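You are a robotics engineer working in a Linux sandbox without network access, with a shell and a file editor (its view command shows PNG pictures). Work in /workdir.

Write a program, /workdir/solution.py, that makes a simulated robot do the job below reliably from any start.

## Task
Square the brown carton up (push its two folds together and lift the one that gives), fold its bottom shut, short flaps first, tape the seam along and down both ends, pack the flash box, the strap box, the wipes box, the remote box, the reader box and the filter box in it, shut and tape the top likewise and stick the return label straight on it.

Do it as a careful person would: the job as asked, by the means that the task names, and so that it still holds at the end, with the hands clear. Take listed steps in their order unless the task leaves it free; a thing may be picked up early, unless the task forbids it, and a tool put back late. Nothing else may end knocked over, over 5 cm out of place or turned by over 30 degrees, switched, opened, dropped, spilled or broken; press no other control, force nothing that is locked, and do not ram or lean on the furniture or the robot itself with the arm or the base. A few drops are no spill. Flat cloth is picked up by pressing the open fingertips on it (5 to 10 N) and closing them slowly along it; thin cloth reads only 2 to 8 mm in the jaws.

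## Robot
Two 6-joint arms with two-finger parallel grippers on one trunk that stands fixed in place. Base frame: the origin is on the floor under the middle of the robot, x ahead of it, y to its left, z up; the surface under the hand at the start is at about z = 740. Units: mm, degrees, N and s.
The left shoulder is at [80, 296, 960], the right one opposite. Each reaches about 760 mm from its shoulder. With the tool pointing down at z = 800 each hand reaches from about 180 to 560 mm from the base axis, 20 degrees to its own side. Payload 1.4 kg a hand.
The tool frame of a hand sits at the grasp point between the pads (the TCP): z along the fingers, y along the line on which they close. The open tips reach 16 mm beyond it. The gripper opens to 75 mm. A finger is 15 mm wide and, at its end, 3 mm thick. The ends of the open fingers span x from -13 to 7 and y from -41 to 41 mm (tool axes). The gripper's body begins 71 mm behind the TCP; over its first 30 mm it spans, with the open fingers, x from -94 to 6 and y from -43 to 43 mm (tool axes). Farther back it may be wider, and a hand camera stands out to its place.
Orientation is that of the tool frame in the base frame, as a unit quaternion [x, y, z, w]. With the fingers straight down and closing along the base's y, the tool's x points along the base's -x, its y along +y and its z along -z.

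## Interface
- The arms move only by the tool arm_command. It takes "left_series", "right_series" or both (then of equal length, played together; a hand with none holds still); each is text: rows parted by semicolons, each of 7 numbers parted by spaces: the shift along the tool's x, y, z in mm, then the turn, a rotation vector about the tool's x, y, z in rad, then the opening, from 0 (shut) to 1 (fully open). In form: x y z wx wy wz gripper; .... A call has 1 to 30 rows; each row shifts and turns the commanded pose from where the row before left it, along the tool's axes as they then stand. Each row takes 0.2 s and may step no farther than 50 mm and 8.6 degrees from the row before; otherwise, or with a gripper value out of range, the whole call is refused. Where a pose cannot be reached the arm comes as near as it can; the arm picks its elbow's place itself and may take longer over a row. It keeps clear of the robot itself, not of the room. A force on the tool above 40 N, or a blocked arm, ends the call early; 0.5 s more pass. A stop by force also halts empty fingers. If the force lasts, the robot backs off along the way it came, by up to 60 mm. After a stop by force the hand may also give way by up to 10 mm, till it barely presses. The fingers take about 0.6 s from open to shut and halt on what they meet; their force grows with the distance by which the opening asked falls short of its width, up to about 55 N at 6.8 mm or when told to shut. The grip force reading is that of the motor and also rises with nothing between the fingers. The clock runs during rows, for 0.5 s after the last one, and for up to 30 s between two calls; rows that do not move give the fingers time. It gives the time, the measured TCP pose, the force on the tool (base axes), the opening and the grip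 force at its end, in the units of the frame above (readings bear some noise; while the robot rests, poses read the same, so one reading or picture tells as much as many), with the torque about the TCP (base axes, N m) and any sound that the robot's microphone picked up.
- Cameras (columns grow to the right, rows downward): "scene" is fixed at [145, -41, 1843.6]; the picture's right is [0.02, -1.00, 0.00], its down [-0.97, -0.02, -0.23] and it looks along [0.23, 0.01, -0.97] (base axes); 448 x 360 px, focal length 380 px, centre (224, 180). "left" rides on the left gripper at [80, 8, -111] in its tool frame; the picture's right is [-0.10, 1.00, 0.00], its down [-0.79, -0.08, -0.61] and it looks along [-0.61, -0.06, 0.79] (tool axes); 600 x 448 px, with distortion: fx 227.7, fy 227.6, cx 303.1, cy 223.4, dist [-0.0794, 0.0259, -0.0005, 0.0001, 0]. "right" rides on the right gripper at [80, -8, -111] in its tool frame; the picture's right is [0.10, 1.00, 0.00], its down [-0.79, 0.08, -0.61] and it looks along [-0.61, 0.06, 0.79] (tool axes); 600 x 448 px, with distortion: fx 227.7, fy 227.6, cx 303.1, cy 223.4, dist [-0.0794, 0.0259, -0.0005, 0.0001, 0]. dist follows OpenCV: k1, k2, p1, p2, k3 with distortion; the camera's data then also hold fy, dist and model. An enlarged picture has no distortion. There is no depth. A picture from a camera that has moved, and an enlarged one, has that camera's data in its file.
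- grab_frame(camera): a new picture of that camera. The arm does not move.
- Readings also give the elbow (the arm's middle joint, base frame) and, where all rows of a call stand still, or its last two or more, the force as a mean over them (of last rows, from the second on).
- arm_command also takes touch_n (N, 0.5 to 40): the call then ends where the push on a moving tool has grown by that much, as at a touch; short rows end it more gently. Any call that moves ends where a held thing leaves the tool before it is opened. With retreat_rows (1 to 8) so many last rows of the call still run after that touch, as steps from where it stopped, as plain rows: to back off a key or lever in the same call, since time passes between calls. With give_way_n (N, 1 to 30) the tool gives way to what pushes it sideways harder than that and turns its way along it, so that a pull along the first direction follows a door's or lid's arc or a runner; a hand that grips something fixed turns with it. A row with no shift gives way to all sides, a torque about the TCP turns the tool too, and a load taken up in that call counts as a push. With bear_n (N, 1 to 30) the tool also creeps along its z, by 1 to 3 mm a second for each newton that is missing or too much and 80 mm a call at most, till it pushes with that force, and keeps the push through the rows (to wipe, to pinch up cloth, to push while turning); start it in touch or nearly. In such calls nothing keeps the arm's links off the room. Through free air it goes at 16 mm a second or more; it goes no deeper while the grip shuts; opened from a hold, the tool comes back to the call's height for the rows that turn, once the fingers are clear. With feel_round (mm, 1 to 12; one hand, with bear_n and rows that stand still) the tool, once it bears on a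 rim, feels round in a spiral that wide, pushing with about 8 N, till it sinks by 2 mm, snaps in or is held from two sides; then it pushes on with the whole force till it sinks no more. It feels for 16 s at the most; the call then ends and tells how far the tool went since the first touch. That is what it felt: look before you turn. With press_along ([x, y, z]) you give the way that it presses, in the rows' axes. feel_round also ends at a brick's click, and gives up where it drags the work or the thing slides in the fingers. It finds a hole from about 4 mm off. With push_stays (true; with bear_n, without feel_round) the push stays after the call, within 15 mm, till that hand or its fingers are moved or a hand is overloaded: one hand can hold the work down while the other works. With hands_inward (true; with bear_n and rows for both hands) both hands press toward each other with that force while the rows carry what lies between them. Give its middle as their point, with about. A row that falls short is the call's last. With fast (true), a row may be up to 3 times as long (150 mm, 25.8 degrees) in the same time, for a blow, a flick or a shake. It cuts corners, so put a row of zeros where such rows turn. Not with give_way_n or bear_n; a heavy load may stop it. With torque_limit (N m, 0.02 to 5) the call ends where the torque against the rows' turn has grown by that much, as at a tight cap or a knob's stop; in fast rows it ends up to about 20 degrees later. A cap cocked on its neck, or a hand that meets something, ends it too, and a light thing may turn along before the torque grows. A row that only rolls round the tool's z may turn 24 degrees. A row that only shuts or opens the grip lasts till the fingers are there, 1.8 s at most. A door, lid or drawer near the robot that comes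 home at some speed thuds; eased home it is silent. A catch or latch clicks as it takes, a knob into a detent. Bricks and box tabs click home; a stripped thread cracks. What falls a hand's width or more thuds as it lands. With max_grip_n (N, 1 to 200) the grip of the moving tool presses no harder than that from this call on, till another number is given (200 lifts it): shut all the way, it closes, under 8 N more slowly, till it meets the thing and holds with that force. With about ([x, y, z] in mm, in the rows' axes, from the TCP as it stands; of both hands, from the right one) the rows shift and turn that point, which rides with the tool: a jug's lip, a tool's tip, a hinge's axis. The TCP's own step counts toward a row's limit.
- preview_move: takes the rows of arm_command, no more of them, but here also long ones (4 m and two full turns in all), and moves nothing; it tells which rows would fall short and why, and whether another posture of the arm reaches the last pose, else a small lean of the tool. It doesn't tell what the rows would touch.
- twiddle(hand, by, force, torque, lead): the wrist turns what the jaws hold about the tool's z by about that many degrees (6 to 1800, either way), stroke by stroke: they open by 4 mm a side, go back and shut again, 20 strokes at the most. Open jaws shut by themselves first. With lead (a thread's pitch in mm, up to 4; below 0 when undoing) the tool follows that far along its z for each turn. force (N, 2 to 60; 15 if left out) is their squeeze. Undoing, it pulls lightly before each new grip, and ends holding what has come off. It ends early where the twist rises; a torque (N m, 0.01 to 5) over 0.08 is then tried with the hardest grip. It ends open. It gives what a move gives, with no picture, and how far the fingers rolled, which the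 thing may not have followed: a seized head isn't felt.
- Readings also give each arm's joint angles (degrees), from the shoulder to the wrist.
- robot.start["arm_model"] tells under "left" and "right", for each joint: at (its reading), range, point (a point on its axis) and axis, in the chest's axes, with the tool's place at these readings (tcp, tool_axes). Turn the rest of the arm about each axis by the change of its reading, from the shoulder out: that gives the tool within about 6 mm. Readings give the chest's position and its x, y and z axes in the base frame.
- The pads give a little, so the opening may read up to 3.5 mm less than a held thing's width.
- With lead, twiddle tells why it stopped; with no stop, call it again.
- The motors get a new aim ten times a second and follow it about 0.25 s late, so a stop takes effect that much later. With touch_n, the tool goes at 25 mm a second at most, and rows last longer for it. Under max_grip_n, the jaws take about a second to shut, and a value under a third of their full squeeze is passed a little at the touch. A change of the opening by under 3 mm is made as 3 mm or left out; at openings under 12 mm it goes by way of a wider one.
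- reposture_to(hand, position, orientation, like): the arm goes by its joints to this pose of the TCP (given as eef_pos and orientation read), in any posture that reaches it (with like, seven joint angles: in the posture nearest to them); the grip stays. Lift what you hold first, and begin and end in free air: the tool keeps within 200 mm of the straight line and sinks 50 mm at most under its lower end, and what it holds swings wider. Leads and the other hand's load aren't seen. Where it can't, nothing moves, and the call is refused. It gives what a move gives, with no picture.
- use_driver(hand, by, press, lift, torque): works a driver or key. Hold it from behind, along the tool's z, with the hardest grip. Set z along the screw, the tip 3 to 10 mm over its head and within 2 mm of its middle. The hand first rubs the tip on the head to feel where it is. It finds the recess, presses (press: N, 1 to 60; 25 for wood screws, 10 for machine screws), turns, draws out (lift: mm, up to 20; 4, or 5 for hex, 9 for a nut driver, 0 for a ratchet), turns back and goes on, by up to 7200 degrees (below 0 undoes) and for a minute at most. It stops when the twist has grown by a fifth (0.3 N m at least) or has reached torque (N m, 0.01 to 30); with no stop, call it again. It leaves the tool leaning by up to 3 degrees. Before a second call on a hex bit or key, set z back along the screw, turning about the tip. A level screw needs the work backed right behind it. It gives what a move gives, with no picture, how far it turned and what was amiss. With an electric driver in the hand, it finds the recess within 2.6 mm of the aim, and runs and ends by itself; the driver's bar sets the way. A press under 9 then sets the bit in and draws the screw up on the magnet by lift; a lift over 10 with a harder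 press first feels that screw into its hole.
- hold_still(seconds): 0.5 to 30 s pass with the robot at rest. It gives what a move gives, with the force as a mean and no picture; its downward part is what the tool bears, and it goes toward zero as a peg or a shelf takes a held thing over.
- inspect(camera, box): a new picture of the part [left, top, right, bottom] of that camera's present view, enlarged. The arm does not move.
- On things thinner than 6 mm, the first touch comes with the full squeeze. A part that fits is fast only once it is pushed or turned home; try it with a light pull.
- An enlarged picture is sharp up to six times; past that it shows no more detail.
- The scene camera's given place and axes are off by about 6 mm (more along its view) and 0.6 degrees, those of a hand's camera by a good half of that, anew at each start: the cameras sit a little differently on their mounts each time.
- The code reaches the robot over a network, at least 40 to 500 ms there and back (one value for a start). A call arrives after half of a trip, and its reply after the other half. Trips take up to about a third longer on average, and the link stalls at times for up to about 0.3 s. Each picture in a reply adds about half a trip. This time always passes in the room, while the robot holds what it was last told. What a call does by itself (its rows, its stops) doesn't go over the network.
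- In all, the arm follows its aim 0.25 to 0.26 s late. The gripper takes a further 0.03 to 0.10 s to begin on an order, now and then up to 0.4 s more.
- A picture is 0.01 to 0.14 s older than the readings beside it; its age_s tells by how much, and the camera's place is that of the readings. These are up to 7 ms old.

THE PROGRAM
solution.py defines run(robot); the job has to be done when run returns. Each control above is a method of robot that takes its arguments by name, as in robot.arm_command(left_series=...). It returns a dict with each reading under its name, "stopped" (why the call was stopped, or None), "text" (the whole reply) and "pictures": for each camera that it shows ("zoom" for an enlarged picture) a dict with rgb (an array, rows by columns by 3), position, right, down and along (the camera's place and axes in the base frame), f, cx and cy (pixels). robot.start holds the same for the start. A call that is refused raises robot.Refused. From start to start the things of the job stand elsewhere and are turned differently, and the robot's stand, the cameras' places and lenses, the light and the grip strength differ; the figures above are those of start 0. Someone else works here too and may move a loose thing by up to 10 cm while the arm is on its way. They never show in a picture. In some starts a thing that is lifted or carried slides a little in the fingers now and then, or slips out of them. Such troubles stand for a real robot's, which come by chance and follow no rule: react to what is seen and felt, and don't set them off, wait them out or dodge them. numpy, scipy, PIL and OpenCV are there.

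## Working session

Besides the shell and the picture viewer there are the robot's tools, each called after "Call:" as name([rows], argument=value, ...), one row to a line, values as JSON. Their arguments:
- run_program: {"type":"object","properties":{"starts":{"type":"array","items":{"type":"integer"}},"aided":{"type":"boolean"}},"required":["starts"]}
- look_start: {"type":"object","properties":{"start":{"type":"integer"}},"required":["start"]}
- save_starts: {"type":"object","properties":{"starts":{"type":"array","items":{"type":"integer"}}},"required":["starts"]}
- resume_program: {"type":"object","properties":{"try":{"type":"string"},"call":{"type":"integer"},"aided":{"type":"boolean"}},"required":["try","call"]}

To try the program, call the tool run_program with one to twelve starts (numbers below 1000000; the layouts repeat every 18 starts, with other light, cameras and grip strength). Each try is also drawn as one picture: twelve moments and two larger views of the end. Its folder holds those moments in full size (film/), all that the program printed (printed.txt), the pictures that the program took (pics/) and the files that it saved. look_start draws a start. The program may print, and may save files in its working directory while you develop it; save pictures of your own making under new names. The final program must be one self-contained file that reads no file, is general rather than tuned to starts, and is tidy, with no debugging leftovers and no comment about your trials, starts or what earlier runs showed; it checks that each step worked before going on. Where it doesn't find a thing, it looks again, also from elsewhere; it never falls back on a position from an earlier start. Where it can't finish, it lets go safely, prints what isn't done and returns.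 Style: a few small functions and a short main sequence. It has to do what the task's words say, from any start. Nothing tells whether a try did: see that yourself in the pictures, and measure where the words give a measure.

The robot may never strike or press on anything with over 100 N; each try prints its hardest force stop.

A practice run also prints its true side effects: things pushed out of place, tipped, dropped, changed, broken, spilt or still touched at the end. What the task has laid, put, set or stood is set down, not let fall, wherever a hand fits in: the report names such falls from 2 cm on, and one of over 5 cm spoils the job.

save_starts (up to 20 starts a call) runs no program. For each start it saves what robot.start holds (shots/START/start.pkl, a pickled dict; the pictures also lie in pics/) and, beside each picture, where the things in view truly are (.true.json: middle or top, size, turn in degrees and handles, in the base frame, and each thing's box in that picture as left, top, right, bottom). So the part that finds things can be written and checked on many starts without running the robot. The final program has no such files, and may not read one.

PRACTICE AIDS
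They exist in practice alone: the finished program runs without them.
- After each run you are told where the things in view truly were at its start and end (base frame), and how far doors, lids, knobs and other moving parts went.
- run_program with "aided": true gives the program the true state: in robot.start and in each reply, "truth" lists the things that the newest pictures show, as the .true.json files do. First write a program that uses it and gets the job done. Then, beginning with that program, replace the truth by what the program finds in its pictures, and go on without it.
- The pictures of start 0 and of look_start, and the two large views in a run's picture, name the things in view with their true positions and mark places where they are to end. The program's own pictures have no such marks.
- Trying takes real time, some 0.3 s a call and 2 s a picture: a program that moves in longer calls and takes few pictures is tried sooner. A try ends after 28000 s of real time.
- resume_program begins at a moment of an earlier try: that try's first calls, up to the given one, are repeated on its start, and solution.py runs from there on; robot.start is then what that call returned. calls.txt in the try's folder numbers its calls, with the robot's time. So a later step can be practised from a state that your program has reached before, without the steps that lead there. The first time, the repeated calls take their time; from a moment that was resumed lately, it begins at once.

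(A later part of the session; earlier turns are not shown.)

```bash
cd /workdir; cat src/8_planner.py; cat src/9_job.py
```

```text
# ---------------------------------------------------------------- carrying plans out

def ease(lacks, usual, spreads):
    """The cost and the numbers that leave the least lacks and stray little from the usual ones."""
    if not len(usual):
        return 0, []
    found = least_squares(lambda u: np.r_[lacks(usual + u * spreads), u], np.zeros(len(usual)), max_nfev=40, ftol=.001)
    return found.cost, list(usual + found.x * spreads)


def usual_numbers(plan):
    return plan.__defaults__ or ()


class Planner(Bench):
    """Suits plans to the arms' reach and to the room on the table, and carries them out."""

    def strain(self, phases, thing):
        """By how much each way of a plan for a thing falls short of the joints' limits and of room."""
        tracks, lacks, covers = {hand: [] for hand in HANDS if hand in phases[0]}, [], []
        for phase, (hand, ways) in itertools.product(phases, tracks.items()):
            ways += phase.get(hand) or ways[-1:] * max(len(phase.get(other, ())) for other in HANDS)
        for hand, ways in tracks.items():
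            arm = self.arms[hand]
            q = arm.solve(ways)
            covers += balls(q, arm.base, 0)
            lacks += [9 - slack(q - arm.offsets).ravel(),
                      .4 * (8 - self.clearance(hand, q, ways[0].grip, (thing.name, *HANDS)))]
        if len(tracks) > 1:
            lacks += [.4 * (10 - ball_gaps(*covers)[:, :7].min(-1))]
        return np.maximum(np.concatenate(lacks), 0)

    def crowding(self, thing, place):
        """By how much a thing at a place would overhang the table or come too near others."""
        grid = vec(*itertools.product(np.linspace(0, 1, 5), np.linspace(0, 1, 5), (0, 1)))
        points = place.world(np.vstack([low + grid * (vec(*high) - low) for low, high in thing.solids]))
        points[:, 2] = np.maximum(points[:, 2], TABLE + 5)
        gaps = [min(block.distance(points).min() for block in blocks) for name, blocks in self.blocks.items()
                if name not in (thing.name, 'table')]
        return np.maximum(np.r_[.4 * (10 - self.inset(points).min()), .6 * (25 - vec(*gaps))], 0)

    def suit(self, thing, plan, place):
        """How badly a plan suits a place at best, and the plan's numbers for that."""
        usual = usual_numbers(plan)
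        cost, numbers = ease(lambda x: self.strain(plan(place, *x), thing), usual, np.full(len(usual), 10))
        return cost, numbers

    def station(self, thing, guesses, *plans):
        """A place for a thing, near one of the guesses, where there is room for it and for all these plans."""
        def lacks(x):
            place, numbers = Place(*x[:3]), iter(x[3:])
            strains = [self.strain(plan(place, *itertools.islice(numbers, len(usual_numbers(plan)))), thing)
                       for plan in plans]
            return np.concatenate([*strains, self.crowding(thing, place)])

        usual = [number for plan in plans for number in usual_numbers(plan)]
        starts = sorted(([*guess, *usual] for guess in guesses), key=lambda x: norm(lacks(x)))[:4]
        return Place(*min(ease(lacks, x, (60, 60, *np.full(len(x) - 2, 10))) for x in starts)[1][:3])

    def do(self, *phases):
        for phase in phases:
            if self.move(**phase):
                raise Failed('a hand was stopped')

    def steer(self, hand, ways, axes=(1, 1, 1), within=1):
        """Goes through ways in free air and makes up, along these axes, for what friction holds the arm back."""
        bias = ZERO
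        for way in ways:
            for _ in range(4):
                self.do({hand: [way.but(bias)]})
                miss = (way.p - self.arms[hand].point(way.at)) * axes
                if norm(miss) < within:
                    break
                bias = bias + miss

    def hover(self, phase):
        for hand in HANDS:
            if hand in phase:
                self.travel(hand, *phase[hand])

    def withdraw(self, *hands):
        for hand in hands or HANDS:
            self.rest(hand, 1)

    def approach(self, forms, plan, free=HANDS):
        """Does the first two phases of a plan, anew whenever the thing has moved meanwhile. Gives the other phases."""
        thing, place = forms[0], self.find(*forms, free=free)
        for _ in range(5):
            cost, numbers = self.suit(thing, plan, place)
            hover = plan(place, *numbers)[0]
            hands = [hand for hand in HANDS if hand in hover]
            self.hover(hover)
            before, place = place, self.find(*forms, near=hands, free=free)
            hover, down, *rest = plan(place, *numbers)
            if place.apart(before) > 25 and self.suit(thing, plan, place)[0] > cost + 15:
                break
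            if place.apart(before) < 25 and all(norm(self.arms[hand].aim.tcp - hover[hand][0].tcp) < 30 for hand in hands):
                self.do(hover)
                if not self.move(**down, touch_n=14) and self.stays(thing.name, hands):
                    return rest
                self.do(hover)
                place = self.find(*forms, near=hands, free=free)
        raise Failed(f'the {thing.name} cannot be reached')

    def take(self, hand, forms, plan, free=HANDS):
        """Picks a thing up, and notes how it sits in the jaws."""
        arm = self.arms[hand]
        shut, up = self.approach(forms, plan, free)
        way, (p, R) = arm.aim, arm.pose()
        self.do(shut)
        thing = min(forms, key=lambda form: abs(arm.width - form.freight.width))
        if abs(arm.width - thing.freight.width) > 5:
            raise Failed(f'the {thing.name} is not in the jaws')
        place = self.places[thing.name]
        self.forget(thing.name)
        arm.carry(thing, Grasp(place.local(p) * (1, 0, 1), place.R.T @ way.R @ rot(Y, rotvec(way.R.T @ R)[1])))
        self.do(up)

    def holds(self, hand):
        arm = self.arms[hand]
        return bool(arm.held) and abs(arm.width - arm.held.freight.width) < 6

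    def check_grasp(self, hand, near=()):
        """Looks whether the held thing has slid in the jaws, and notes how it sits now."""
        def model(*slide):
            return posed(solid(arm.held.shape), *arm.grasp.slid(*slide).pose(*arm.pose()))

        arm = self.arms[hand]
        views = [self.view(around(points_of(model(0, 0, 0)), 30), camera) for camera in ('scene', *(near or [hand]))]
        if not self.holds(hand):
            raise Failed(f'the {arm.held.name} has slipped out of the jaws')
        arm.carry(arm.held, arm.grasp.slid(*fit(views, model, ZERO, (4, 4, 3), 3, 3)))

    def lay(self, hand, place):
        """Sets the held thing down."""
        arm = self.arms[hand]
        thing = arm.held
        self.travel(hand, picking(hand, thing, arm.grasp, place)[0][hand][0].but(grip=0))
        self.check_grasp(hand)
        hover, down, _, _ = picking(hand, thing, arm.grasp, place)
        way = down[hand][-1].but(grip=0)
        self.do({hand: [way.but(30 * Z), way.but(3 * Z)], 'step': 10})
        arm.carry()
        self.do({hand: [way]}, {hand: down[hand][-1:]}, {hand: down[hand][::-1] + hover[hand]})
        self.note(thing, place)

    def recover(self):
        """Eases off, lifts the hands clear, sets down what they carry and draws them back."""
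        for hand, arm in self.arms.items():
            if arm.held and not self.holds(hand):
                self.note(arm.held, Place(*arm.point()[:2], self.places[arm.held.name].yaw))
                arm.carry()
            way = Way(*arm.pose(), 0 if arm.held else max(arm.width + 10, arm.aim.grip), ZERO, ZERO)
            if arm.aim.force.any() or self.clearance(hand, arm.joints(), arm.width) < 15:
                self.go(hand, way)
                self.go(hand, way.but(25 * (Z - way.R[:, 2])), way.but(110 * Z - 25 * way.R[:, 2]))
        for hand, arm in self.arms.items():
            if arm.held and arm.held.solids:
                self.lay(hand, self.places[arm.held.name])
        self.withdraw()


# ---------------------------------------------------------------- the job

TO_FOLD, SEALED = carton(UPRIGHT, OPEN, SHUT), carton(UPRIGHT, SHUT, SHUT)
SHEARS = 0, 20, 28, 36, 50, 70, 90


class Job(Planner):
    """The steps of the job. Each looks first at how things stand, so it can be begun anew."""

    def __init__(self, robot):
        super().__init__(robot)
        self.home, self.again = None, False

    def middle(self, x, yaw):
        """A place for the carton between the tray and the tape gun, at least x ahead."""
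        gun = self.home or self.places[GUN.name]
        return Place(max(x, self.places['table'].x + 90), (self.places['tray'].y + gun.y) / 4, yaw)

    def flat_place(self):
        return Place(max(410, self.places['table'].x + 130), min(self.places['tray'].y - 352, 90), 0)

    def expect(self, wanted, *others, why):
        self.find(wanted, *others)
        if self.forms[wanted.name] is not wanted:
            raise Failed(why)

    def prepare(self):
        self.calibrate()
        self.survey()
        for thing in TRAY, GUN, FEEDER, FLAT:
            self.find(thing)
        for box in BOXES:
            self.places[box.name] = self.places['tray']
            self.find(box)

    def take_gun_from_front(self):
        self.take(RIGHT, [GUN], lambda place, ahead=10: picking(RIGHT, GUN, from_front(ahead), place))
        self.home = self.home or self.places[GUN.name]

    def turn_gun(self):
        """Lays the gun down so that it can be gripped from behind."""
        self.take_gun_from_front()
        place = self.places[GUN.name]
        self.blocks['work'] = [Block(self.middle(400, 0), (-150, -170, 0), (150, 170, 790)),
                               Block(self.flat_place(), (-100, -272, 0), (50, 0, 790))]
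        guesses = [Place(place.x + x, place.y + y, yaw).moved(-90) for x in (-50, 0, 60, 130, 220) for y in (-140, -70, 0)
                   for yaw in (-100, -80, 70, 90)]
        grasp, load, self.right.load = self.right.grasp, self.right.load, Load()
        park = self.station(GUN, guesses, lambda park: picking(RIGHT, GUN, FROM_BEHIND, park),
                            lambda park: picking(RIGHT, GUN, grasp, park))
        self.right.load = load
        del self.blocks['work']
        self.lay(RIGHT, park)
        self.withdraw(RIGHT)

    def return_gun(self):
        self.take_gun_from_front()
        self.lay(RIGHT, self.home)
        self.withdraw(RIGHT)
        if self.find(GUN).apart(self.home) > 30:
            raise Failed('the tape gun is not back in its place')

    def lay_out(self):
        """Drags the flat carton to a place that suits the squaring, unless it lies well."""
        place = self.places['carton']
        if self.suit(FLAT, self.opening, place)[0] > 3:
            end = self.station(FLAT, [self.flat_place()], self.opening,
                               lambda end, ahead=20: dragging(place, end, ahead))
            self.do(*self.approach([FLAT], lambda place, ahead=20: dragging(place, end, ahead)))
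            self.note(FLAT, end)
            self.withdraw()
            if self.find(FLAT).apart(end) > 45:
                raise Failed('the carton has not followed')

    def opening(self, place, left=10, right=26):
        shear = next(shear for shear in SHEARS if lying(shear) is self.forms['carton'])
        return squaring(place, shear, left, right)

    def square(self):
        forms = [lying(shear) for shear in SHEARS]
        self.find(*(forms if self.again else [FLAT]))
        if self.forms['carton'] is FLAT:
            self.lay_out()
        if self.forms['carton'] is not lying():
            near, *rest, back = self.approach([self.forms['carton']], self.opening)
            rise = self.right.point(self.right.aim.at)[2] - TABLE - 1.3
            self.steer(RIGHT, [way.but(rise * Z) for way in near[RIGHT]], Z)
            self.do(*rest)
            self.wait(2)
            self.do(back)
            self.note(lying(), Place(*self.right.point()[:2], self.places['carton'].yaw).moved(10, 110))
            self.withdraw()
            self.expect(*forms[::-1], why='the carton has not stayed square')

    def tip(self, kind, thing, after, guess, pitch, *plans):
        """Turns the carton by a quarter, to a place that suits the next plans."""
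        place = self.find(thing, *[after] * self.again)
        if self.forms['carton'] is not thing:
            return
        end = self.station(after, [guess], lambda end, pitch=pitch: tipping(kind, place, end, pitch), *plans)
        self.do(*self.approach([thing], lambda place, pitch=pitch: tipping(kind, place, end, pitch)))
        self.note(after, end)
        self.withdraw()
        self.expect(after, thing, why='the carton has not turned')

    def fold_short_flaps(self, height, lower, deepest):
        forms = [carton(height, upper, lower) for upper in (HALF_SHUT, OPEN)]
        fold, back = self.approach(forms, lambda place, ahead=20: short_flaps(place, height + 46.5, deepest, ahead))
        self.do(fold)
        self.wait(12)
        self.do(back)
        self.withdraw()
        self.expect(*forms, why='the short flaps are not folded')

    def swivel(self, hand, thing, guess, *plans):
        """Drags the carton by a long flap to a place that suits the next plans."""
        z = thing.solids[0][1][2] - 16
        place = self.find(thing)
        roomy = thing._replace(solids=[*thing.solids, ((0, -30, 0), (170, 30, 900))]) if hand == LEFT else thing
        end = self.station(roomy, [guess], lambda end, ahead=45: swivelling(hand, place, end, z, ahead), *plans)
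        if place.apart(end) < 20:
            return
        shut, *rest = self.approach([thing], lambda place, ahead=45: swivelling(hand, place, end, z, ahead))
        self.do(shut)
        if self.arms[hand].width < 1.2:
            raise Failed('the flap is not in the jaws')
        self.do(*rest)
        self.note(thing, end)
        self.withdraw()
        if self.find(thing).apart(end) > 45:
            raise Failed('the carton has not followed')

    def shut_long_flaps(self, height, lower, plan):
        """Folds the long flaps, however they stand, and leaves the left hand on them."""
        upright, shut, *_ = forms = [carton(height, upper, lower) for upper in (HALF_SHUT, SHUT, *AJAR)]
        self.find(*(forms if self.again else [upright]))
        form, hinge = self.forms['carton'], height + 50.5
        if form is upright:
            self.swivel(LEFT, upright, self.middle(450, -22), lambda place: plan(place, hinge),
                        lambda place: stroke(place, hinge + 2, FROM_BEHIND))
        elif form is shut:
            plan = holding
        for phase in self.approach([form], lambda place: plan(place, hinge)):
            self.do(phase)
            bearing = [arm for arm in self.arms.values() if arm.aim.force[2] < -10 and arm.aim.p[2] > hinge]
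            if any(abs(arm.point(arm.aim.at)[2] - hinge) > 14 for arm in bearing):
                raise Failed('the long flaps do not shut')
        self.note(shut, self.places['carton'])

    def seal(self, height, lower, plan):
        """Shuts the long flaps and tapes the seam."""
        shut = carton(height, SHUT, lower)
        self.shut_long_flaps(height, lower, plan)
        self.take(RIGHT, [GUN], lambda place: picking(RIGHT, GUN, FROM_BEHIND, place), [RIGHT])
        place = self.find(shut, near=[LEFT], free=())
        self.travel(RIGHT, *stroke(place, height + 52.5, self.right.grasp)[0][RIGHT])
        self.check_grasp(RIGHT)
        self.heard = ''
        self.do(*stroke(place, height + 52.5, self.right.grasp))
        strips = [strip.count('rip') for strip in self.heard.split('snap')]
        self.attempt(Job.lay_gun)
        if max(strips[:-1], default=0) < 15:
            raise Failed('the tape has not gone on in one strip')
        self.expect(shut, carton(height, AJAR[0], lower), why='the tape does not hold')

    def lay_gun(self):
        self.withdraw(LEFT)
        if self.right.held:
            self.lay(RIGHT, self.places[GUN.name])
        self.withdraw(RIGHT)

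    def in_carton(self, forms):
        """Tells whether a box was last over the carton and is not to be seen beside it."""
        (room,), place = self.blocks['carton'], self.places['carton']
        if room.distance(self.places[forms[0].name].at(0, 0, UPRIGHT)) > 30:
            return False
        view = self.view(around(room.corners(), 130))
        beside = [guess for guess in self.guesses(forms[0], view, place, 240)
                  if room.distance(guess.at(0, 0, UPRIGHT)) > 10]
        found = self.spot(forms, [view], beside)
        if found:
            self.note(*found)
        else:
            self.forget(forms[0].name)
        return not found

    def pack(self, number):
        box, berth = BOXES[number], BERTHS[number]
        forms = [box, on_its_side(box)] if self.again else [box]
        if self.in_carton(forms):
            return
        self.take(LEFT, forms, lambda place, ahead=berth.take: picking(LEFT, box, from_above(box, ahead), place))
        self.hover(box_drop(self.left.held, berth, self.places['carton'], self.left.grasp)[0])
        self.check_grasp(LEFT)
        place = self.find(TO_FOLD, near=[LEFT], free=[RIGHT])
        hover, lower, let_go, back = box_drop(self.left.held, berth, place, self.left.grasp)
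        self.do(hover, lower)
        self.wait()
        self.left.carry()
        self.places[box.name] = place
        self.do(let_go, back)
        self.withdraw()
        if not self.in_carton(forms):
            raise Failed(f'the {box.name} is not in the carton')

    def shift(self):
        self.blocks['home'] = [Block(self.home, *solid) for solid in GUN.solids]
        self.tip(SHIFT, SEALED, SEALED, self.middle(410, 25), 25, lambda place: label_stick(place))
        self.forget('home')

    def take_label(self):
        self.do(*self.approach([FEEDER], label_pick))
        if self.right.width < .15 and self.stays(FEEDER.name, ()):
            raise Failed('the label is still on its feeder')
        self.right.carry(HELD_LABEL, LABEL_GRASP)

    def stick_label(self):
        if self.right.held:
            self.hover(label_stick(self.find(SEALED, free=[LEFT]), self.right.grasp)[0])
            self.check_grasp(RIGHT, [LEFT])
            *lay, press = label_stick(self.find(SEALED, near=[LEFT], free=[LEFT]), self.right.grasp)
            self.hover(lay[0])
            self.right.carry()
            self.do(*lay)
            self.withdraw(RIGHT)
            self.do(press)
            self.withdraw()
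        spot = self.note(STUCK_LABEL, label_spot(self.find(SEALED)))
        if self.find(STUCK_LABEL).apart(spot) > 25:
            raise Failed('the label is not straight on the carton')

    def stand_up(self):
        def hug(place, pitch=64):
            return tipping(STAND_UP, place, place.moved(yaw=-90), pitch)[:3]

        if self.suit(lying(), hug, self.find(lying()))[0] > 2:
            self.tip(CARRY, lying(), lying(), self.middle(400, 0), 25, hug)
        self.tip(STAND_UP, lying(), carton(UPSIDE_DOWN), self.middle(330, -90), 62,
                 lambda place, ahead=20: short_flaps(place, UPSIDE_DOWN + 46.5, {1: 138, -1: 138}, ahead))

    def shut_bottom(self):
        self.fold_short_flaps(UPSIDE_DOWN, OPEN, {1: 138, -1: 138})

    def tape_bottom(self):
        self.seal(UPSIDE_DOWN, OPEN, bottom_flaps)

    def flip_once(self):
        self.tip(FIRST_FLIP, carton(UPSIDE_DOWN, SHUT), ON_END, self.middle(405, 0), 69,
                 lambda place, pitch=64: tipping(SECOND_FLIP, place, place, pitch))

    def flip_again(self):
        self.tip(SECOND_FLIP, ON_END, TO_FOLD, self.middle(400, 0), 64,
                 lambda place: [phase for box, berth in zip(BOXES[:4], BERTHS)
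                                for phase in box_drop(box, berth, place, from_above(box, 20))[:2]])

    def turn_between(self):
        self.swivel(RIGHT, TO_FOLD, self.middle(385, 90),
                    lambda place: box_drop(BOXES[4], BERTHS[4], place.moved(yaw=-180), from_above(BOXES[4], 20)),
                    lambda place, ahead=20: short_flaps(place.moved(yaw=-180), UPRIGHT + 46.5, {1: 100, -1: 145}, ahead))
        self.note(TO_FOLD, self.places['carton'].moved(yaw=-180))

    def shut_top(self):
        self.fold_short_flaps(UPRIGHT, SHUT, {1: 100, -1: 145})

    def tape_top(self):
        self.seal(UPRIGHT, SHUT, top_flaps)

    def attempt(self, step, *arguments):
        """Does a step, and begins it anew a few times if it fails."""
        for tries_left in range(3, -1, -1):
            self.again = tries_left < 3
            try:
                return step(self, *arguments)
            except (Failed, self.robot.Refused):
                with contextlib.suppress(Failed, self.robot.Refused):
                    self.recover()
                if not tries_left:
                    raise


STEPS = [('find the things', Job.prepare), ('lay the tape gun ready', Job.turn_gun),
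         ('square the carton up', Job.square), ('stand it on its top', Job.stand_up),
         ('fold the short bottom flaps', Job.shut_bottom), ('shut and tape the bottom', Job.tape_bottom),
         ('tip the carton on its end', Job.flip_once), ('stand it upright', Job.flip_again),
         *((f'pack the {box.name}', Job.pack, k) for k, box in enumerate(BOXES[:4])),
         ('turn the carton for packing', Job.turn_between),
         *((f'pack the {box.name}', Job.pack, k) for k, box in enumerate(BOXES[4:], 4)),
         ('fold the short top flaps', Job.shut_top), ('shut and tape the top', Job.tape_top),
         ('set the carton ready for the label', Job.shift), ('put the tape gun back', Job.return_gun),
         ('peel the label off', Job.take_label), ('stick the label on', Job.stick_label)]


def run(robot):
    job = Job(robot)
    for number, (_, *step) in enumerate(STEPS):
        try:
            job.attempt(*step)
        except (Failed, robot.Refused) as error:
            print(f'Stopped, as {error}. Not done:', ', '.join(name for name, *_ in STEPS[number:]))
            return
```

```bash
cd /workdir; cat src/6_bench.py; cat src/4_things.py; cat /tmp/a.py; cat dev/exp_main.py; cat dev/cfg.json
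```

```text
# ---------------------------------------------------------------- looking and planning

ROOM = corners((-500, -1500, TABLE), (1500, 1500, TABLE))


class Bench(Rig):
    """The robot at the table, with the places where it has last seen the things."""

    def __init__(self, robot):
        super().__init__(robot)
        self.places, self.forms = {}, {}

    def note(self, thing, place):
        self.places[thing.name], self.forms[thing.name] = place, thing
        self.blocks[thing.name] = [Block(place, *solid) for solid in thing.solids]
        return place

    def forget(self, name):
        self.blocks.pop(name, None)

    def postures(self, hand, count=30000):
        """Random postures that hold the tool, pointing downward, over the table."""
        q = RANDOM.uniform((-75, -25, 35, -72, -72, -108), (75, 75, 155, 80, 72, 108), (count, 6))
        p, R = forward(q, self.arms[hand].base)
        q = q[(p[:, 0] > 240) & (p[:, 2] > 820) & (p[:, 2] < 1080) & (R[:, 2, 2] < -.1)]
        return q[self.clearance(hand, q, 75) > 22]

    def outlook(self, hand, point, offset):
        """A posture in which a hand's camera sees a point from about this offset, clear of the fingers."""
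        q, lens = self.postures(hand), self.arms[hand].mounted
        p, R = forward(q, self.arms[hand].base)
        eye = p + R @ lens.position
        sight = np.einsum('nij,ni->nj', R, point - eye) / norm(point - eye)[:, None]
        cost = norm(eye - point - offset) + 600 * np.maximum(norm(sight - (-.15, 0, .99)) - .2, 0)
        return self.arms[hand].way(q[cost.argmin()], 75)

    def hand_view(self, hand, points, side):
        self.travel(hand, self.outlook(hand, points.mean(0), vec(*side) / norm(side) * (130 + norm(np.ptp(points, axis=0)) / 2)))
        return self.view(points, hand)

    def looks(self, points, near, free):
        """Ever more views of some points: as the arms stand, with the free ones drawn back, and from their cameras."""
        yield [self.view(points, camera) for camera in ('scene', *near)]
        for hand in free:
            self.rest(hand, 2)
        scene = self.view(points)
        yield [scene]
        for side in (-.2, 0, 1), (-.5, .5, 1), (-.5, -.5, 1):
            for hand in sorted(free, key=lambda hand: norm(SHOULDER[hand] - points.mean(0)))[:1]:
                yield [scene, self.hand_view(hand, points, side)]

    def sweep(self, free):
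        """Views of the whole table."""
        yield [self.view(ROOM)]
        for hand in free:
            for y in 520, 330, 120:
                middle = vec(self.places['table'].x + 200, SIDE[hand] * y, TABLE)
                yield [self.hand_view(hand, around(middle[None], 220), (-.3, 0, 1))]
            self.rest(hand, 2)

    def guesses(self, thing, view, near=ORIGIN, reach=np.inf):
        """Places on the table, clear of other things, where a view shows a patch of a thing's colour."""
        kinds, point, least = thing.clue
        others = [block for other in (GUN, FEEDER, LEAFLET) if other.name != thing.name
                  for block in self.blocks.get(other.name, ())]
        spots = [spot for spot in view.blobs(kinds, point[2], least)
                 if self.inset(spot) > 0 and norm(spot[:2] - near[:2]) < reach
                 and all(block.distance(spot) > 0 for block in others)]
        return [Place(*spot[:2], yaw).moved(-point[0], -point[1]) for spot in spots[:6]
                for yaw in range(-90, thing.period - 90, 15)]

    def inset(self, points):
        """How far points lie inside the table's edge."""
        return -self.blocks['table'][0].distance(points * (1, 1, 0) + 370 * Z)

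    def spot(self, forms, views, starts, least=.5):
        """The form and place of a thing that agree best with these views, if one shows this share of it well."""
        found = [(form, search(views, form.shape, starts)) for form in forms if starts]
        found.sort(key=lambda hit: -sum(view.score(placed(hit[0].shape, *hit[1])) for view in views))
        for form, place in found[:1]:
            shape = placed(form.shape, *place)
            sights = [(view.seen(shape), view.match(shape) - form.match) for view in views]
            if any(seen > least and fits > 0 for seen, fits in sights) and all(
                    seen < .3 or fits > -.3 for seen, fits in sights):
                return form, place
        return None

    def find(self, *forms, near=(), free=HANDS):
        """Looks for a thing, in any of these forms, round its last place and then everywhere.

        near: hands whose cameras help from where they are; free: those that may be moved for a better look.
        """
        name = forms[0].name
        last, found = self.places.get(name), None
        if last:
            points = np.vstack([points_of(placed(form.shape, *last)) for form in forms])
            found = self.spot(forms, [self.view(around(points, 30), camera) for camera in ('scene', *near)], [last], .3)
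            if not found or found[1].apart(last) > 30:
                found = self.seek(forms, self.looks(around(points, 130), near, free), last, 220)
        found = found or self.seek(forms, self.sweep(free), ORIGIN, np.inf)
        if not found:
            raise Failed(f'the {name} is not to be seen')
        return self.note(found[0], found[1].facing((last or ORIGIN).yaw, found[0].period))

    def seek(self, forms, looks, near, reach):
        for views in looks:
            guesses = [guess for view in views for guess in self.guesses(forms[0], view, near, reach)]
            found = self.spot(forms, views, [near] * (near != ORIGIN) + guesses)
            if found:
                return found
        return None

    def stays(self, name, near):
        """Tells whether a thing is still where it was last seen, as far as pictures from here show."""
        form, place = self.forms[name], self.places[name]
        shape = placed(form.shape, *place)
        views = [self.view(around(points_of(shape), 30), camera) for camera in ('scene', *near)]
        views = [view for view in views if view.seen(shape) > .25]
        return not views or (max(view.match(shape) for view in views) > form.match - .2
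                             and search(views, form.shape, [place]).apart(place) < 20)

    def survey(self):
        """Finds the table and what lies on it in the scene camera's picture. Gives the things that it shows well."""
        view = self.view(ROOM)
        table = self.note(TOP, search([view], TOP.shape, [(x, y, 0) for x in (200, 300) for y in (0, 150)]))
        wood = view.lens.lift(np.argwhere(view.kinds.T == WOOD), TABLE)
        wood = table.local(wood[(self.inset(wood) > 0) & (wood[:, 0] < table.x + 250)])
        self.blocks['table'][0] = Block(table, (0, np.percentile(wood[:, 1], .3), 0), (820, 620, TABLE))
        starts = [table.moved(x, y, yaw) for x in (410, 450, 490) for y in range(-100, 101, 50) for yaw in (-20, 0, 20)]
        leaflet = search([view], LEAFLET.shape, starts)
        self.note(LEAFLET, leaflet if 380 < table.local(leaflet.at(0, 0, 0))[0] < 540 else table.moved(390))
        shown = []
        for thing in TRAY, FLAT, GUN, FEEDER:
            found = self.spot([thing], [view], self.guesses(thing, view))
            if found:
                shown.append(thing)
                self.note(thing, found[1].facing(0, thing.period))
        return view, shown

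    def finger_postures(self, hand, backdrop, count):
        """Postures, unlike each other, in which the scene camera shows both fingertips against a light ground."""
        light = cv2.blur(np.isin(backdrop.kinds, (WOOD, CARD, WHITE)).astype(np.float32), (15, 15)) > .9
        q, lens = self.postures(hand, 60000), backdrop.lens
        p, R = forward(q, self.arms[hand].base)
        tips = p[:, None] + vec((0, 40, 12), (0, -40, 12)) @ R.transpose(0, 2, 1)
        column, row = np.clip(lens.project(tips), 0, lens.size - 1).astype(int).T
        sight = abs(np.einsum('nij,ni->nj', R, p - lens.position)) / norm(p - lens.position)[:, None]
        ahead = p + (R @ (-.3, 0, .95)) * (p[:, 2:] - TABLE) / np.maximum(-R[:, 2:] @ (-.3, 0, .95), .1)
        good = (light[row, column].all(0) & (np.minimum(row, column).min(0) > 10) & (sight[:, 1] < .6)
                & (sight[:, 2] < .8) & (p[:, 2] < 1000) & (REGION.distance(ahead) < -60) & (SIDE[hand] * p[:, 1] > -130))
        middles, radii = balls(q[good], self.arms[hand].base, 75)
        q = np.array([k for k, ends, m in zip(q[good], tips[good], middles)
                      if not hidden(lens.position, ends, m[:15], radii[:15] + 15).any()])
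        if len(q) < count:
            raise Failed('the scene camera does not show the work place')
        chosen, weights = [q[0]], vec(2, 2, 1.5, 1, 1, .7)
        while len(chosen) < count:
            chosen.append(q[np.min([norm((q - k) * weights) for k in chosen], 0).argmax()])
        return chosen

    def finger_shots(self, hand, backdrop):
        arm, shots, chosen = self.arms[hand], [], self.finger_postures(hand, backdrop, 11)
        while chosen:
            q = chosen.pop(int(np.argmin([norm(k - arm.q) for k in chosen])))
            self.travel(hand, arm.way(q, 75))
            for camera, points in ('scene', arm.point() + corners((-60,) * 3, (60,) * 3)), (hand, ROOM):
                picture = self.picture(points, camera)
                shots.append(Shot(camera, hand, arm.joints() - arm.offsets, arm.width, picture))
        self.rest(hand, 2)
        self.wood[hand] = np.median([wood_tint(*shot.view[:2]) for shot in shots if shot.camera == hand], 0)
        return [shot._replace(view=View.of(*shot.view, self.wood[shot.camera])) for shot in shots]

    def calibrate(self):
        """Shows the fingers to the scene camera and the table to the hands' cameras, and solves for their errors."""
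        for hand in HANDS:
            self.rest(hand, 2)
        backdrop, things = self.survey()
        self.blocks['unknown'] = [Block(self.places['table'], (0, -620, 0), (820, 620, 815))]
        shots = [Shot('scene', None, None, 0, self.view(around(points_of(placed(t.shape, *self.places[t.name])), 40)))
                 for t in things]
        for attempt in range(2):
            shots += [shot for hand in HANDS for shot in self.finger_shots(hand, backdrop)]
            calibration = Calibration(shots, things, [self.places[thing.name] for thing in things])
            if calibration.solve() < 1.6:
                break
        self.scene_error, errors = calibration.split(calibration.errors)
        for hand, arm in self.arms.items():
            arm.offsets, arm.mount, arm.base = errors[hand]
            arm.aim = Way(*arm.pose(), arm.aim.grip, ZERO, ZERO)
        del self.blocks['unknown']


# ---------------------------------------------------------------- the things of the job

NEUTRAL, COLOURED = (GREY, DARK, WHITE), (RED, GREEN, BLUE, YELLOW)
BROWN = paint([CARD, TAPE], either=[*COLOURED, DARK])
CONTENTS = paint([CARD, TAPE, *COLOURED], [*NEUTRAL, PALE])
GUN_LEVEL = 769
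ROLLER = vec(238.5, -33.5, GUN_LEVEL)  # in the lying gun's frame, whose x runs from the handle to the head
OPEN, HALF_SHUT, SHUT = (0, 0, 0, 0), (0, 85, 0, 85), (90, 90, 90, 90)
AJAR = (50, 85, 50, 85), (50, 85, 0, 85), (0, 85, 50, 85)

# shape and solids are in the thing's frame; clue: kinds of pixel, the point that they show and their least area;
# period: the turn after which it looks the same; match: how well a picture has to agree
Thing = namedtuple('Thing', 'name shape solids clue period match freight', defaults=[None])
# what the jaws read on a thing and how hard they grip it, its weight and where that acts, and balls that cover it
Freight = namedtuple('Freight', 'width squeeze weight middle balls')


def drum(x, y, radius, half):
    return np.array([(x + radius * cos(a), y + radius * sin(a), z) for a in range(0, 360, 18) for z in (-half, half)])


def placed(shape, x, y, yaw):
    return posed(shape, vec(x, y, 0), rot(Z, yaw))


def box_thing(name, length, width, height, kinds):
    low, high = (-length / 2, -width / 2, 744), (length / 2, width / 2, 744 + height)
    shape = [halo(vec(*low) - (12, 12, 0), vec(*high) + (12, 12, 0), kinds[:1]),
             (corners(low, high), paint(kinds, [GREY, WHITE, PALE], [*COLOURED, DARK]))]
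    level = 744 + height / 2
    return Thing(name + ' box', shape, [(low, high)], (kinds, (0, 0, high[2]), 500), 90 if length == width else 180, .6,
                 Freight(width - .5, 25, 1, level * Z, vec(*((x * (length / 2 - 16), 0, level, 22) for x in (-1, 0, 1)))))


@functools.cache
def carton(height, upper=OPEN, lower=OPEN, axes=((1, 0, 0), (0, 1, 0), (0, 0, 1)), shear=90):
    """The carton with its middle at a height and with these axes: x along the seam, z to the upper flaps.

    The flaps' angles count inward and are given for the left, near, right and far one.
    """
    across = vec(cos(shear), sin(shear), 0)
    ring = [x * X + y * across for x, y in ((110, 75), (-110, 75), (-110, -75), (110, -75))]
    parts = []
    for a, b, inward, *angles in zip(ring, np.roll(ring, -1, 0), (-Y, X, Y, -X), upper, lower):
        hinges = [np.array([end + side * 50.5 * Z - thick * inward for end in (a, b) for thick in (-1, 1.5)])
                  for side in (1, -1)]
        parts += [np.vstack(hinges)] + [np.vstack([hinge, hinge + 76 * (side * cos(angle) * Z + sin(angle) * inward)])
                                        for side, hinge, angle in zip((1, -1), hinges, angles)]
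    contents = [(corners((-100, -65, -45), (100, 65, 15)), CONTENTS)] * (lower == SHUT)
    shape = posed([(points, BROWN) for points in parts] + contents, height * Z, vec(*axes).T)
    low, high = points_of(shape).min(0), points_of(shape).max(0)
    return Thing('carton', [halo(low - (20, 20, 0), high + 20, [CARD]), (points_of(shape), 0 * BROWN), *shape],
                 [(low, high)], ((CARD,), (0, 0, height), 3000), 180, .58)


def points_of(shape):
    return np.vstack([points for points, _ in solid(shape)])


def lying(shear=90):
    """The carton on a long wall, opened by this angle, with its bottom flaps toward -x."""
    return carton(742 + 75 * sin(shear), axes=((0, -1, 0), (0, 0, 1), (-1, 0, 0)), shear=shear) if shear else FLAT


GUN_SHAPE = [(drum(235, -32.5, 11.5, 27), paint([DARK], [TAPE, CARD, GREY])),
             (corners((-57, -9.5, -15), (70, 9.5, 15)), paint([RED])),
             (drum(131, 26, 54, 25), paint([TAPE, RED], [CARD]))]
GUN_BALLS = vec((-40, 0, 16), (0, 0, 16), (105, 3, 30), (105, 50, 30), (155, 3, 30), (155, 50, 30), (195, -12, 30),
                (228, -25, 28))
GUN = Thing('tape gun', posed(GUN_SHAPE, GUN_LEVEL * Z, np.eye(3)),
            [((-57, -11, 0), (73, 11, 787)), ((77, -28, 0), (185, 80, 798)), ((170, -45, 0), (250, 20, 798))],
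            ((TAPE,), (131, 26, 785), 500), 360, .65,
            Freight(21.8, 200, 4.6, vec(60, 10, 773), np.insert(GUN_BALLS, 2, GUN_LEVEL, 1)))
TRAY = Thing('tray', [(np.vstack([drum(x, y, 15, 6) for x in (-150, 150) for y in (-85, 85)]) + 746 * Z,
                       paint([TEAL, PALE], [*COLOURED, *NEUTRAL]))],
             [((-165, -100, 0), (165, 100, 753))], ((TEAL, PALE), (0, 0, 746), 2000), 180, .55)
FLAT = Thing('carton', [(corners((-127, -185, 742), (127, 185, 750)), BROWN)], [((-127, -185, 0), (127, 185, 753))],
             ((CARD,), (0, 0, 746), 3000), 180, .8)
FEEDER = Thing('label feeder', [(corners((-24, -59, 740), (84, 59, 811)), paint([DARK, GREY], [TEAL, PALE], [WHITE])),
                                (corners((-57, -38, 815), (57, 38, 815)), paint([WHITE], [GREY], [DARK]))],
               [((-57, -60, 0), (85, 60, 816))], ((WHITE,), (0, 0, 815), 1500), 360, .75)
LEAFLET = Thing('leaflet', [(np.array([(x, y, z) for x, z in ((0, 742), (134, 1005)) for y in (-210, 210)]),
                             paint([WHITE, CARD, TAPE], [GREY], [DARK])),
                            (corners((-40, -210, TABLE), (-2, 210, TABLE)), 3 * paint([], either=set(KINDS) - {WHITE}))],
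                [((22 * k, -210, 0), (195, 210, 785 + 44 * k)) for k in range(6)], None, 360, .3)
TOP = Thing('table', [(corners((0, -620, TABLE), (820, 620, TABLE)),
                       paint([WOOD], [CARD, TAPE, TEAL, PALE, *COLOURED], [WHITE]))],
            [((0, -620, 0), (820, 620, TABLE)), ((520, -620, 0), (820, 620, 880))], None, 360, .4)
UPSIDE_DOWN, UPRIGHT = 866.5, 792.5  # heights of the carton's middle
PAPER = paint([WHITE], [GREY, DARK])
HELD_LABEL = Thing('label', [(vec(*((x, y, z) for x, z in ((10, 0), (111, -26)) for y in (-38, 38))), PAPER)], [], None,
                   360, .4, Freight(.3, 200, 0, ZERO, vec((45, 0, -8, 40), (90, 0, -20, 40))))
STUCK_LABEL = Thing('label', [(corners((-57, -38, 846), (57, 38, 846)), PAPER)], [], ((WHITE,), (0, 0, 846), 1500), 180, .6)
ON_END = carton(TABLE + 111, SHUT, OPEN, ((0, 0, -1), (0, 1, 0), (1, 0, 0)))._replace(period=360)
BOXES = [box_thing('flash', 88, 52, 40, (DARK, GREY)), box_thing('strap', 90, 44, 32, (RED,)),
         box_thing('wipes', 76, 48, 28, (GREEN,)), box_thing('remote', 74, 40, 26, (BLUE,)),
         box_thing('reader', 66, 42, 22, (WHITE, GREY)), box_thing('filter', 54, 54, 20, (YELLOW,))]


def box_size(box):
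    (low, high), = box.solids
    return vec(*high) - low


def on_its_side(box):
    length, width, height = box_size(box)
    return box_thing(box.name.split()[0], length, height, width, box.clue[0])


def fingers(width):
    sections = (16.5, (0, 6), 2.5), (13.5, (-4.5, 7), 3.8), (-15, (-29.6, 6.3), 10.8)
    one = np.array([(x, width / 2 + y, z) for z, ends, thick in sections for x in ends for y in (0, thick)])
    return [(one * vec(1, side, 1), paint([DARK, GREY])) for side in (1, -1)]


def search(views, shape, starts):
    """The best place for a shape that is found from any of these starts."""
    def model(*x):
        return placed(shape, *x)

    def lack(x):
        return -sum(view.score(model(*x)) for view in views)

    tries = [fit(views, model, start, (12, 12, 6), 1) for start in sorted(starts, key=lack)[:4]]
    return Place(*fit(views, model, min(tries, key=lack), (4, 4, 2), 3))


def around(points, margin):
    return corners(points.min(0) - vec(margin, margin, 0), points.max(0) + vec(margin, margin, 0))
from hooks import *
def gap(a,w):
    q,=a.solve([w]); q=q-a.offsets-sag(q)-GEAR_GIVE*a.burden(q,w.force,w.at)
    return norm(rotvec(a.command(w)[1].T@forward(q,SHOULDER[a.hand])[1]))
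for f,P,H in(('108_start0',Place(434,-28,-23.6),UPSIDE_DOWN),('110_start1',Place(427,90,-19),UPSIDE_DOWN),('111_start9',Place(471,-10,-23),UPSIDE_DOWN),('111_start9',Place(450,60,-20),UPRIGHT)):
    j=pickle.load(open(f'/workdir/runs/{f}/s_shut_bottom.pk','rb'))['job']; a=j.right; a.carry(GUN,FROM_BEHIND)
    ph=stroke(P,H+52.5,FROM_BEHIND)
    print(P[:2],' | '.join(' '.join('%.1f'%gap(a,w) for w in p.get('right',())) for p in ph))
    w=ph[0]['right'][0]
    for s in -35,-25,25,35:
        v=FROM_BEHIND.way(ROLLER,w.p,P.R@rot(X,-s)@rot(Y,62)@rot(X,90)); print('   ',s,'%.1f'%gap(a,v),a.solve([v])[0].round(),v.R[:,2],v.tcp)
from hooks import *
import json
def key(s): return s[1].__name__+''.join(map(str,s[2:]))
def run(robot):
    cfg=json.load(open('/workdir/dev/cfg.json')); G.peeks=cfg.get('peeks',()); keys=[key(s) for s in STEPS]; first=0
    if robot.start['t']>0: job,name=restore(robot); first=keys.index({'pack_four':'pack3'}.get(name,name))+1
    else: job=Job(robot)
    G.job=job
    for s in STEPS[first:]:
        job.attempt(*s[1:])
        if s[1].__name__=='pack': robot.grab_frame(camera='left'); robot.grab_frame(camera='scene'); log('>> BOXES',boxes_line())
        save(job,key(s))
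        if key(s)==cfg['until']: break
{"until":"stick_label","peeks":[]}
```

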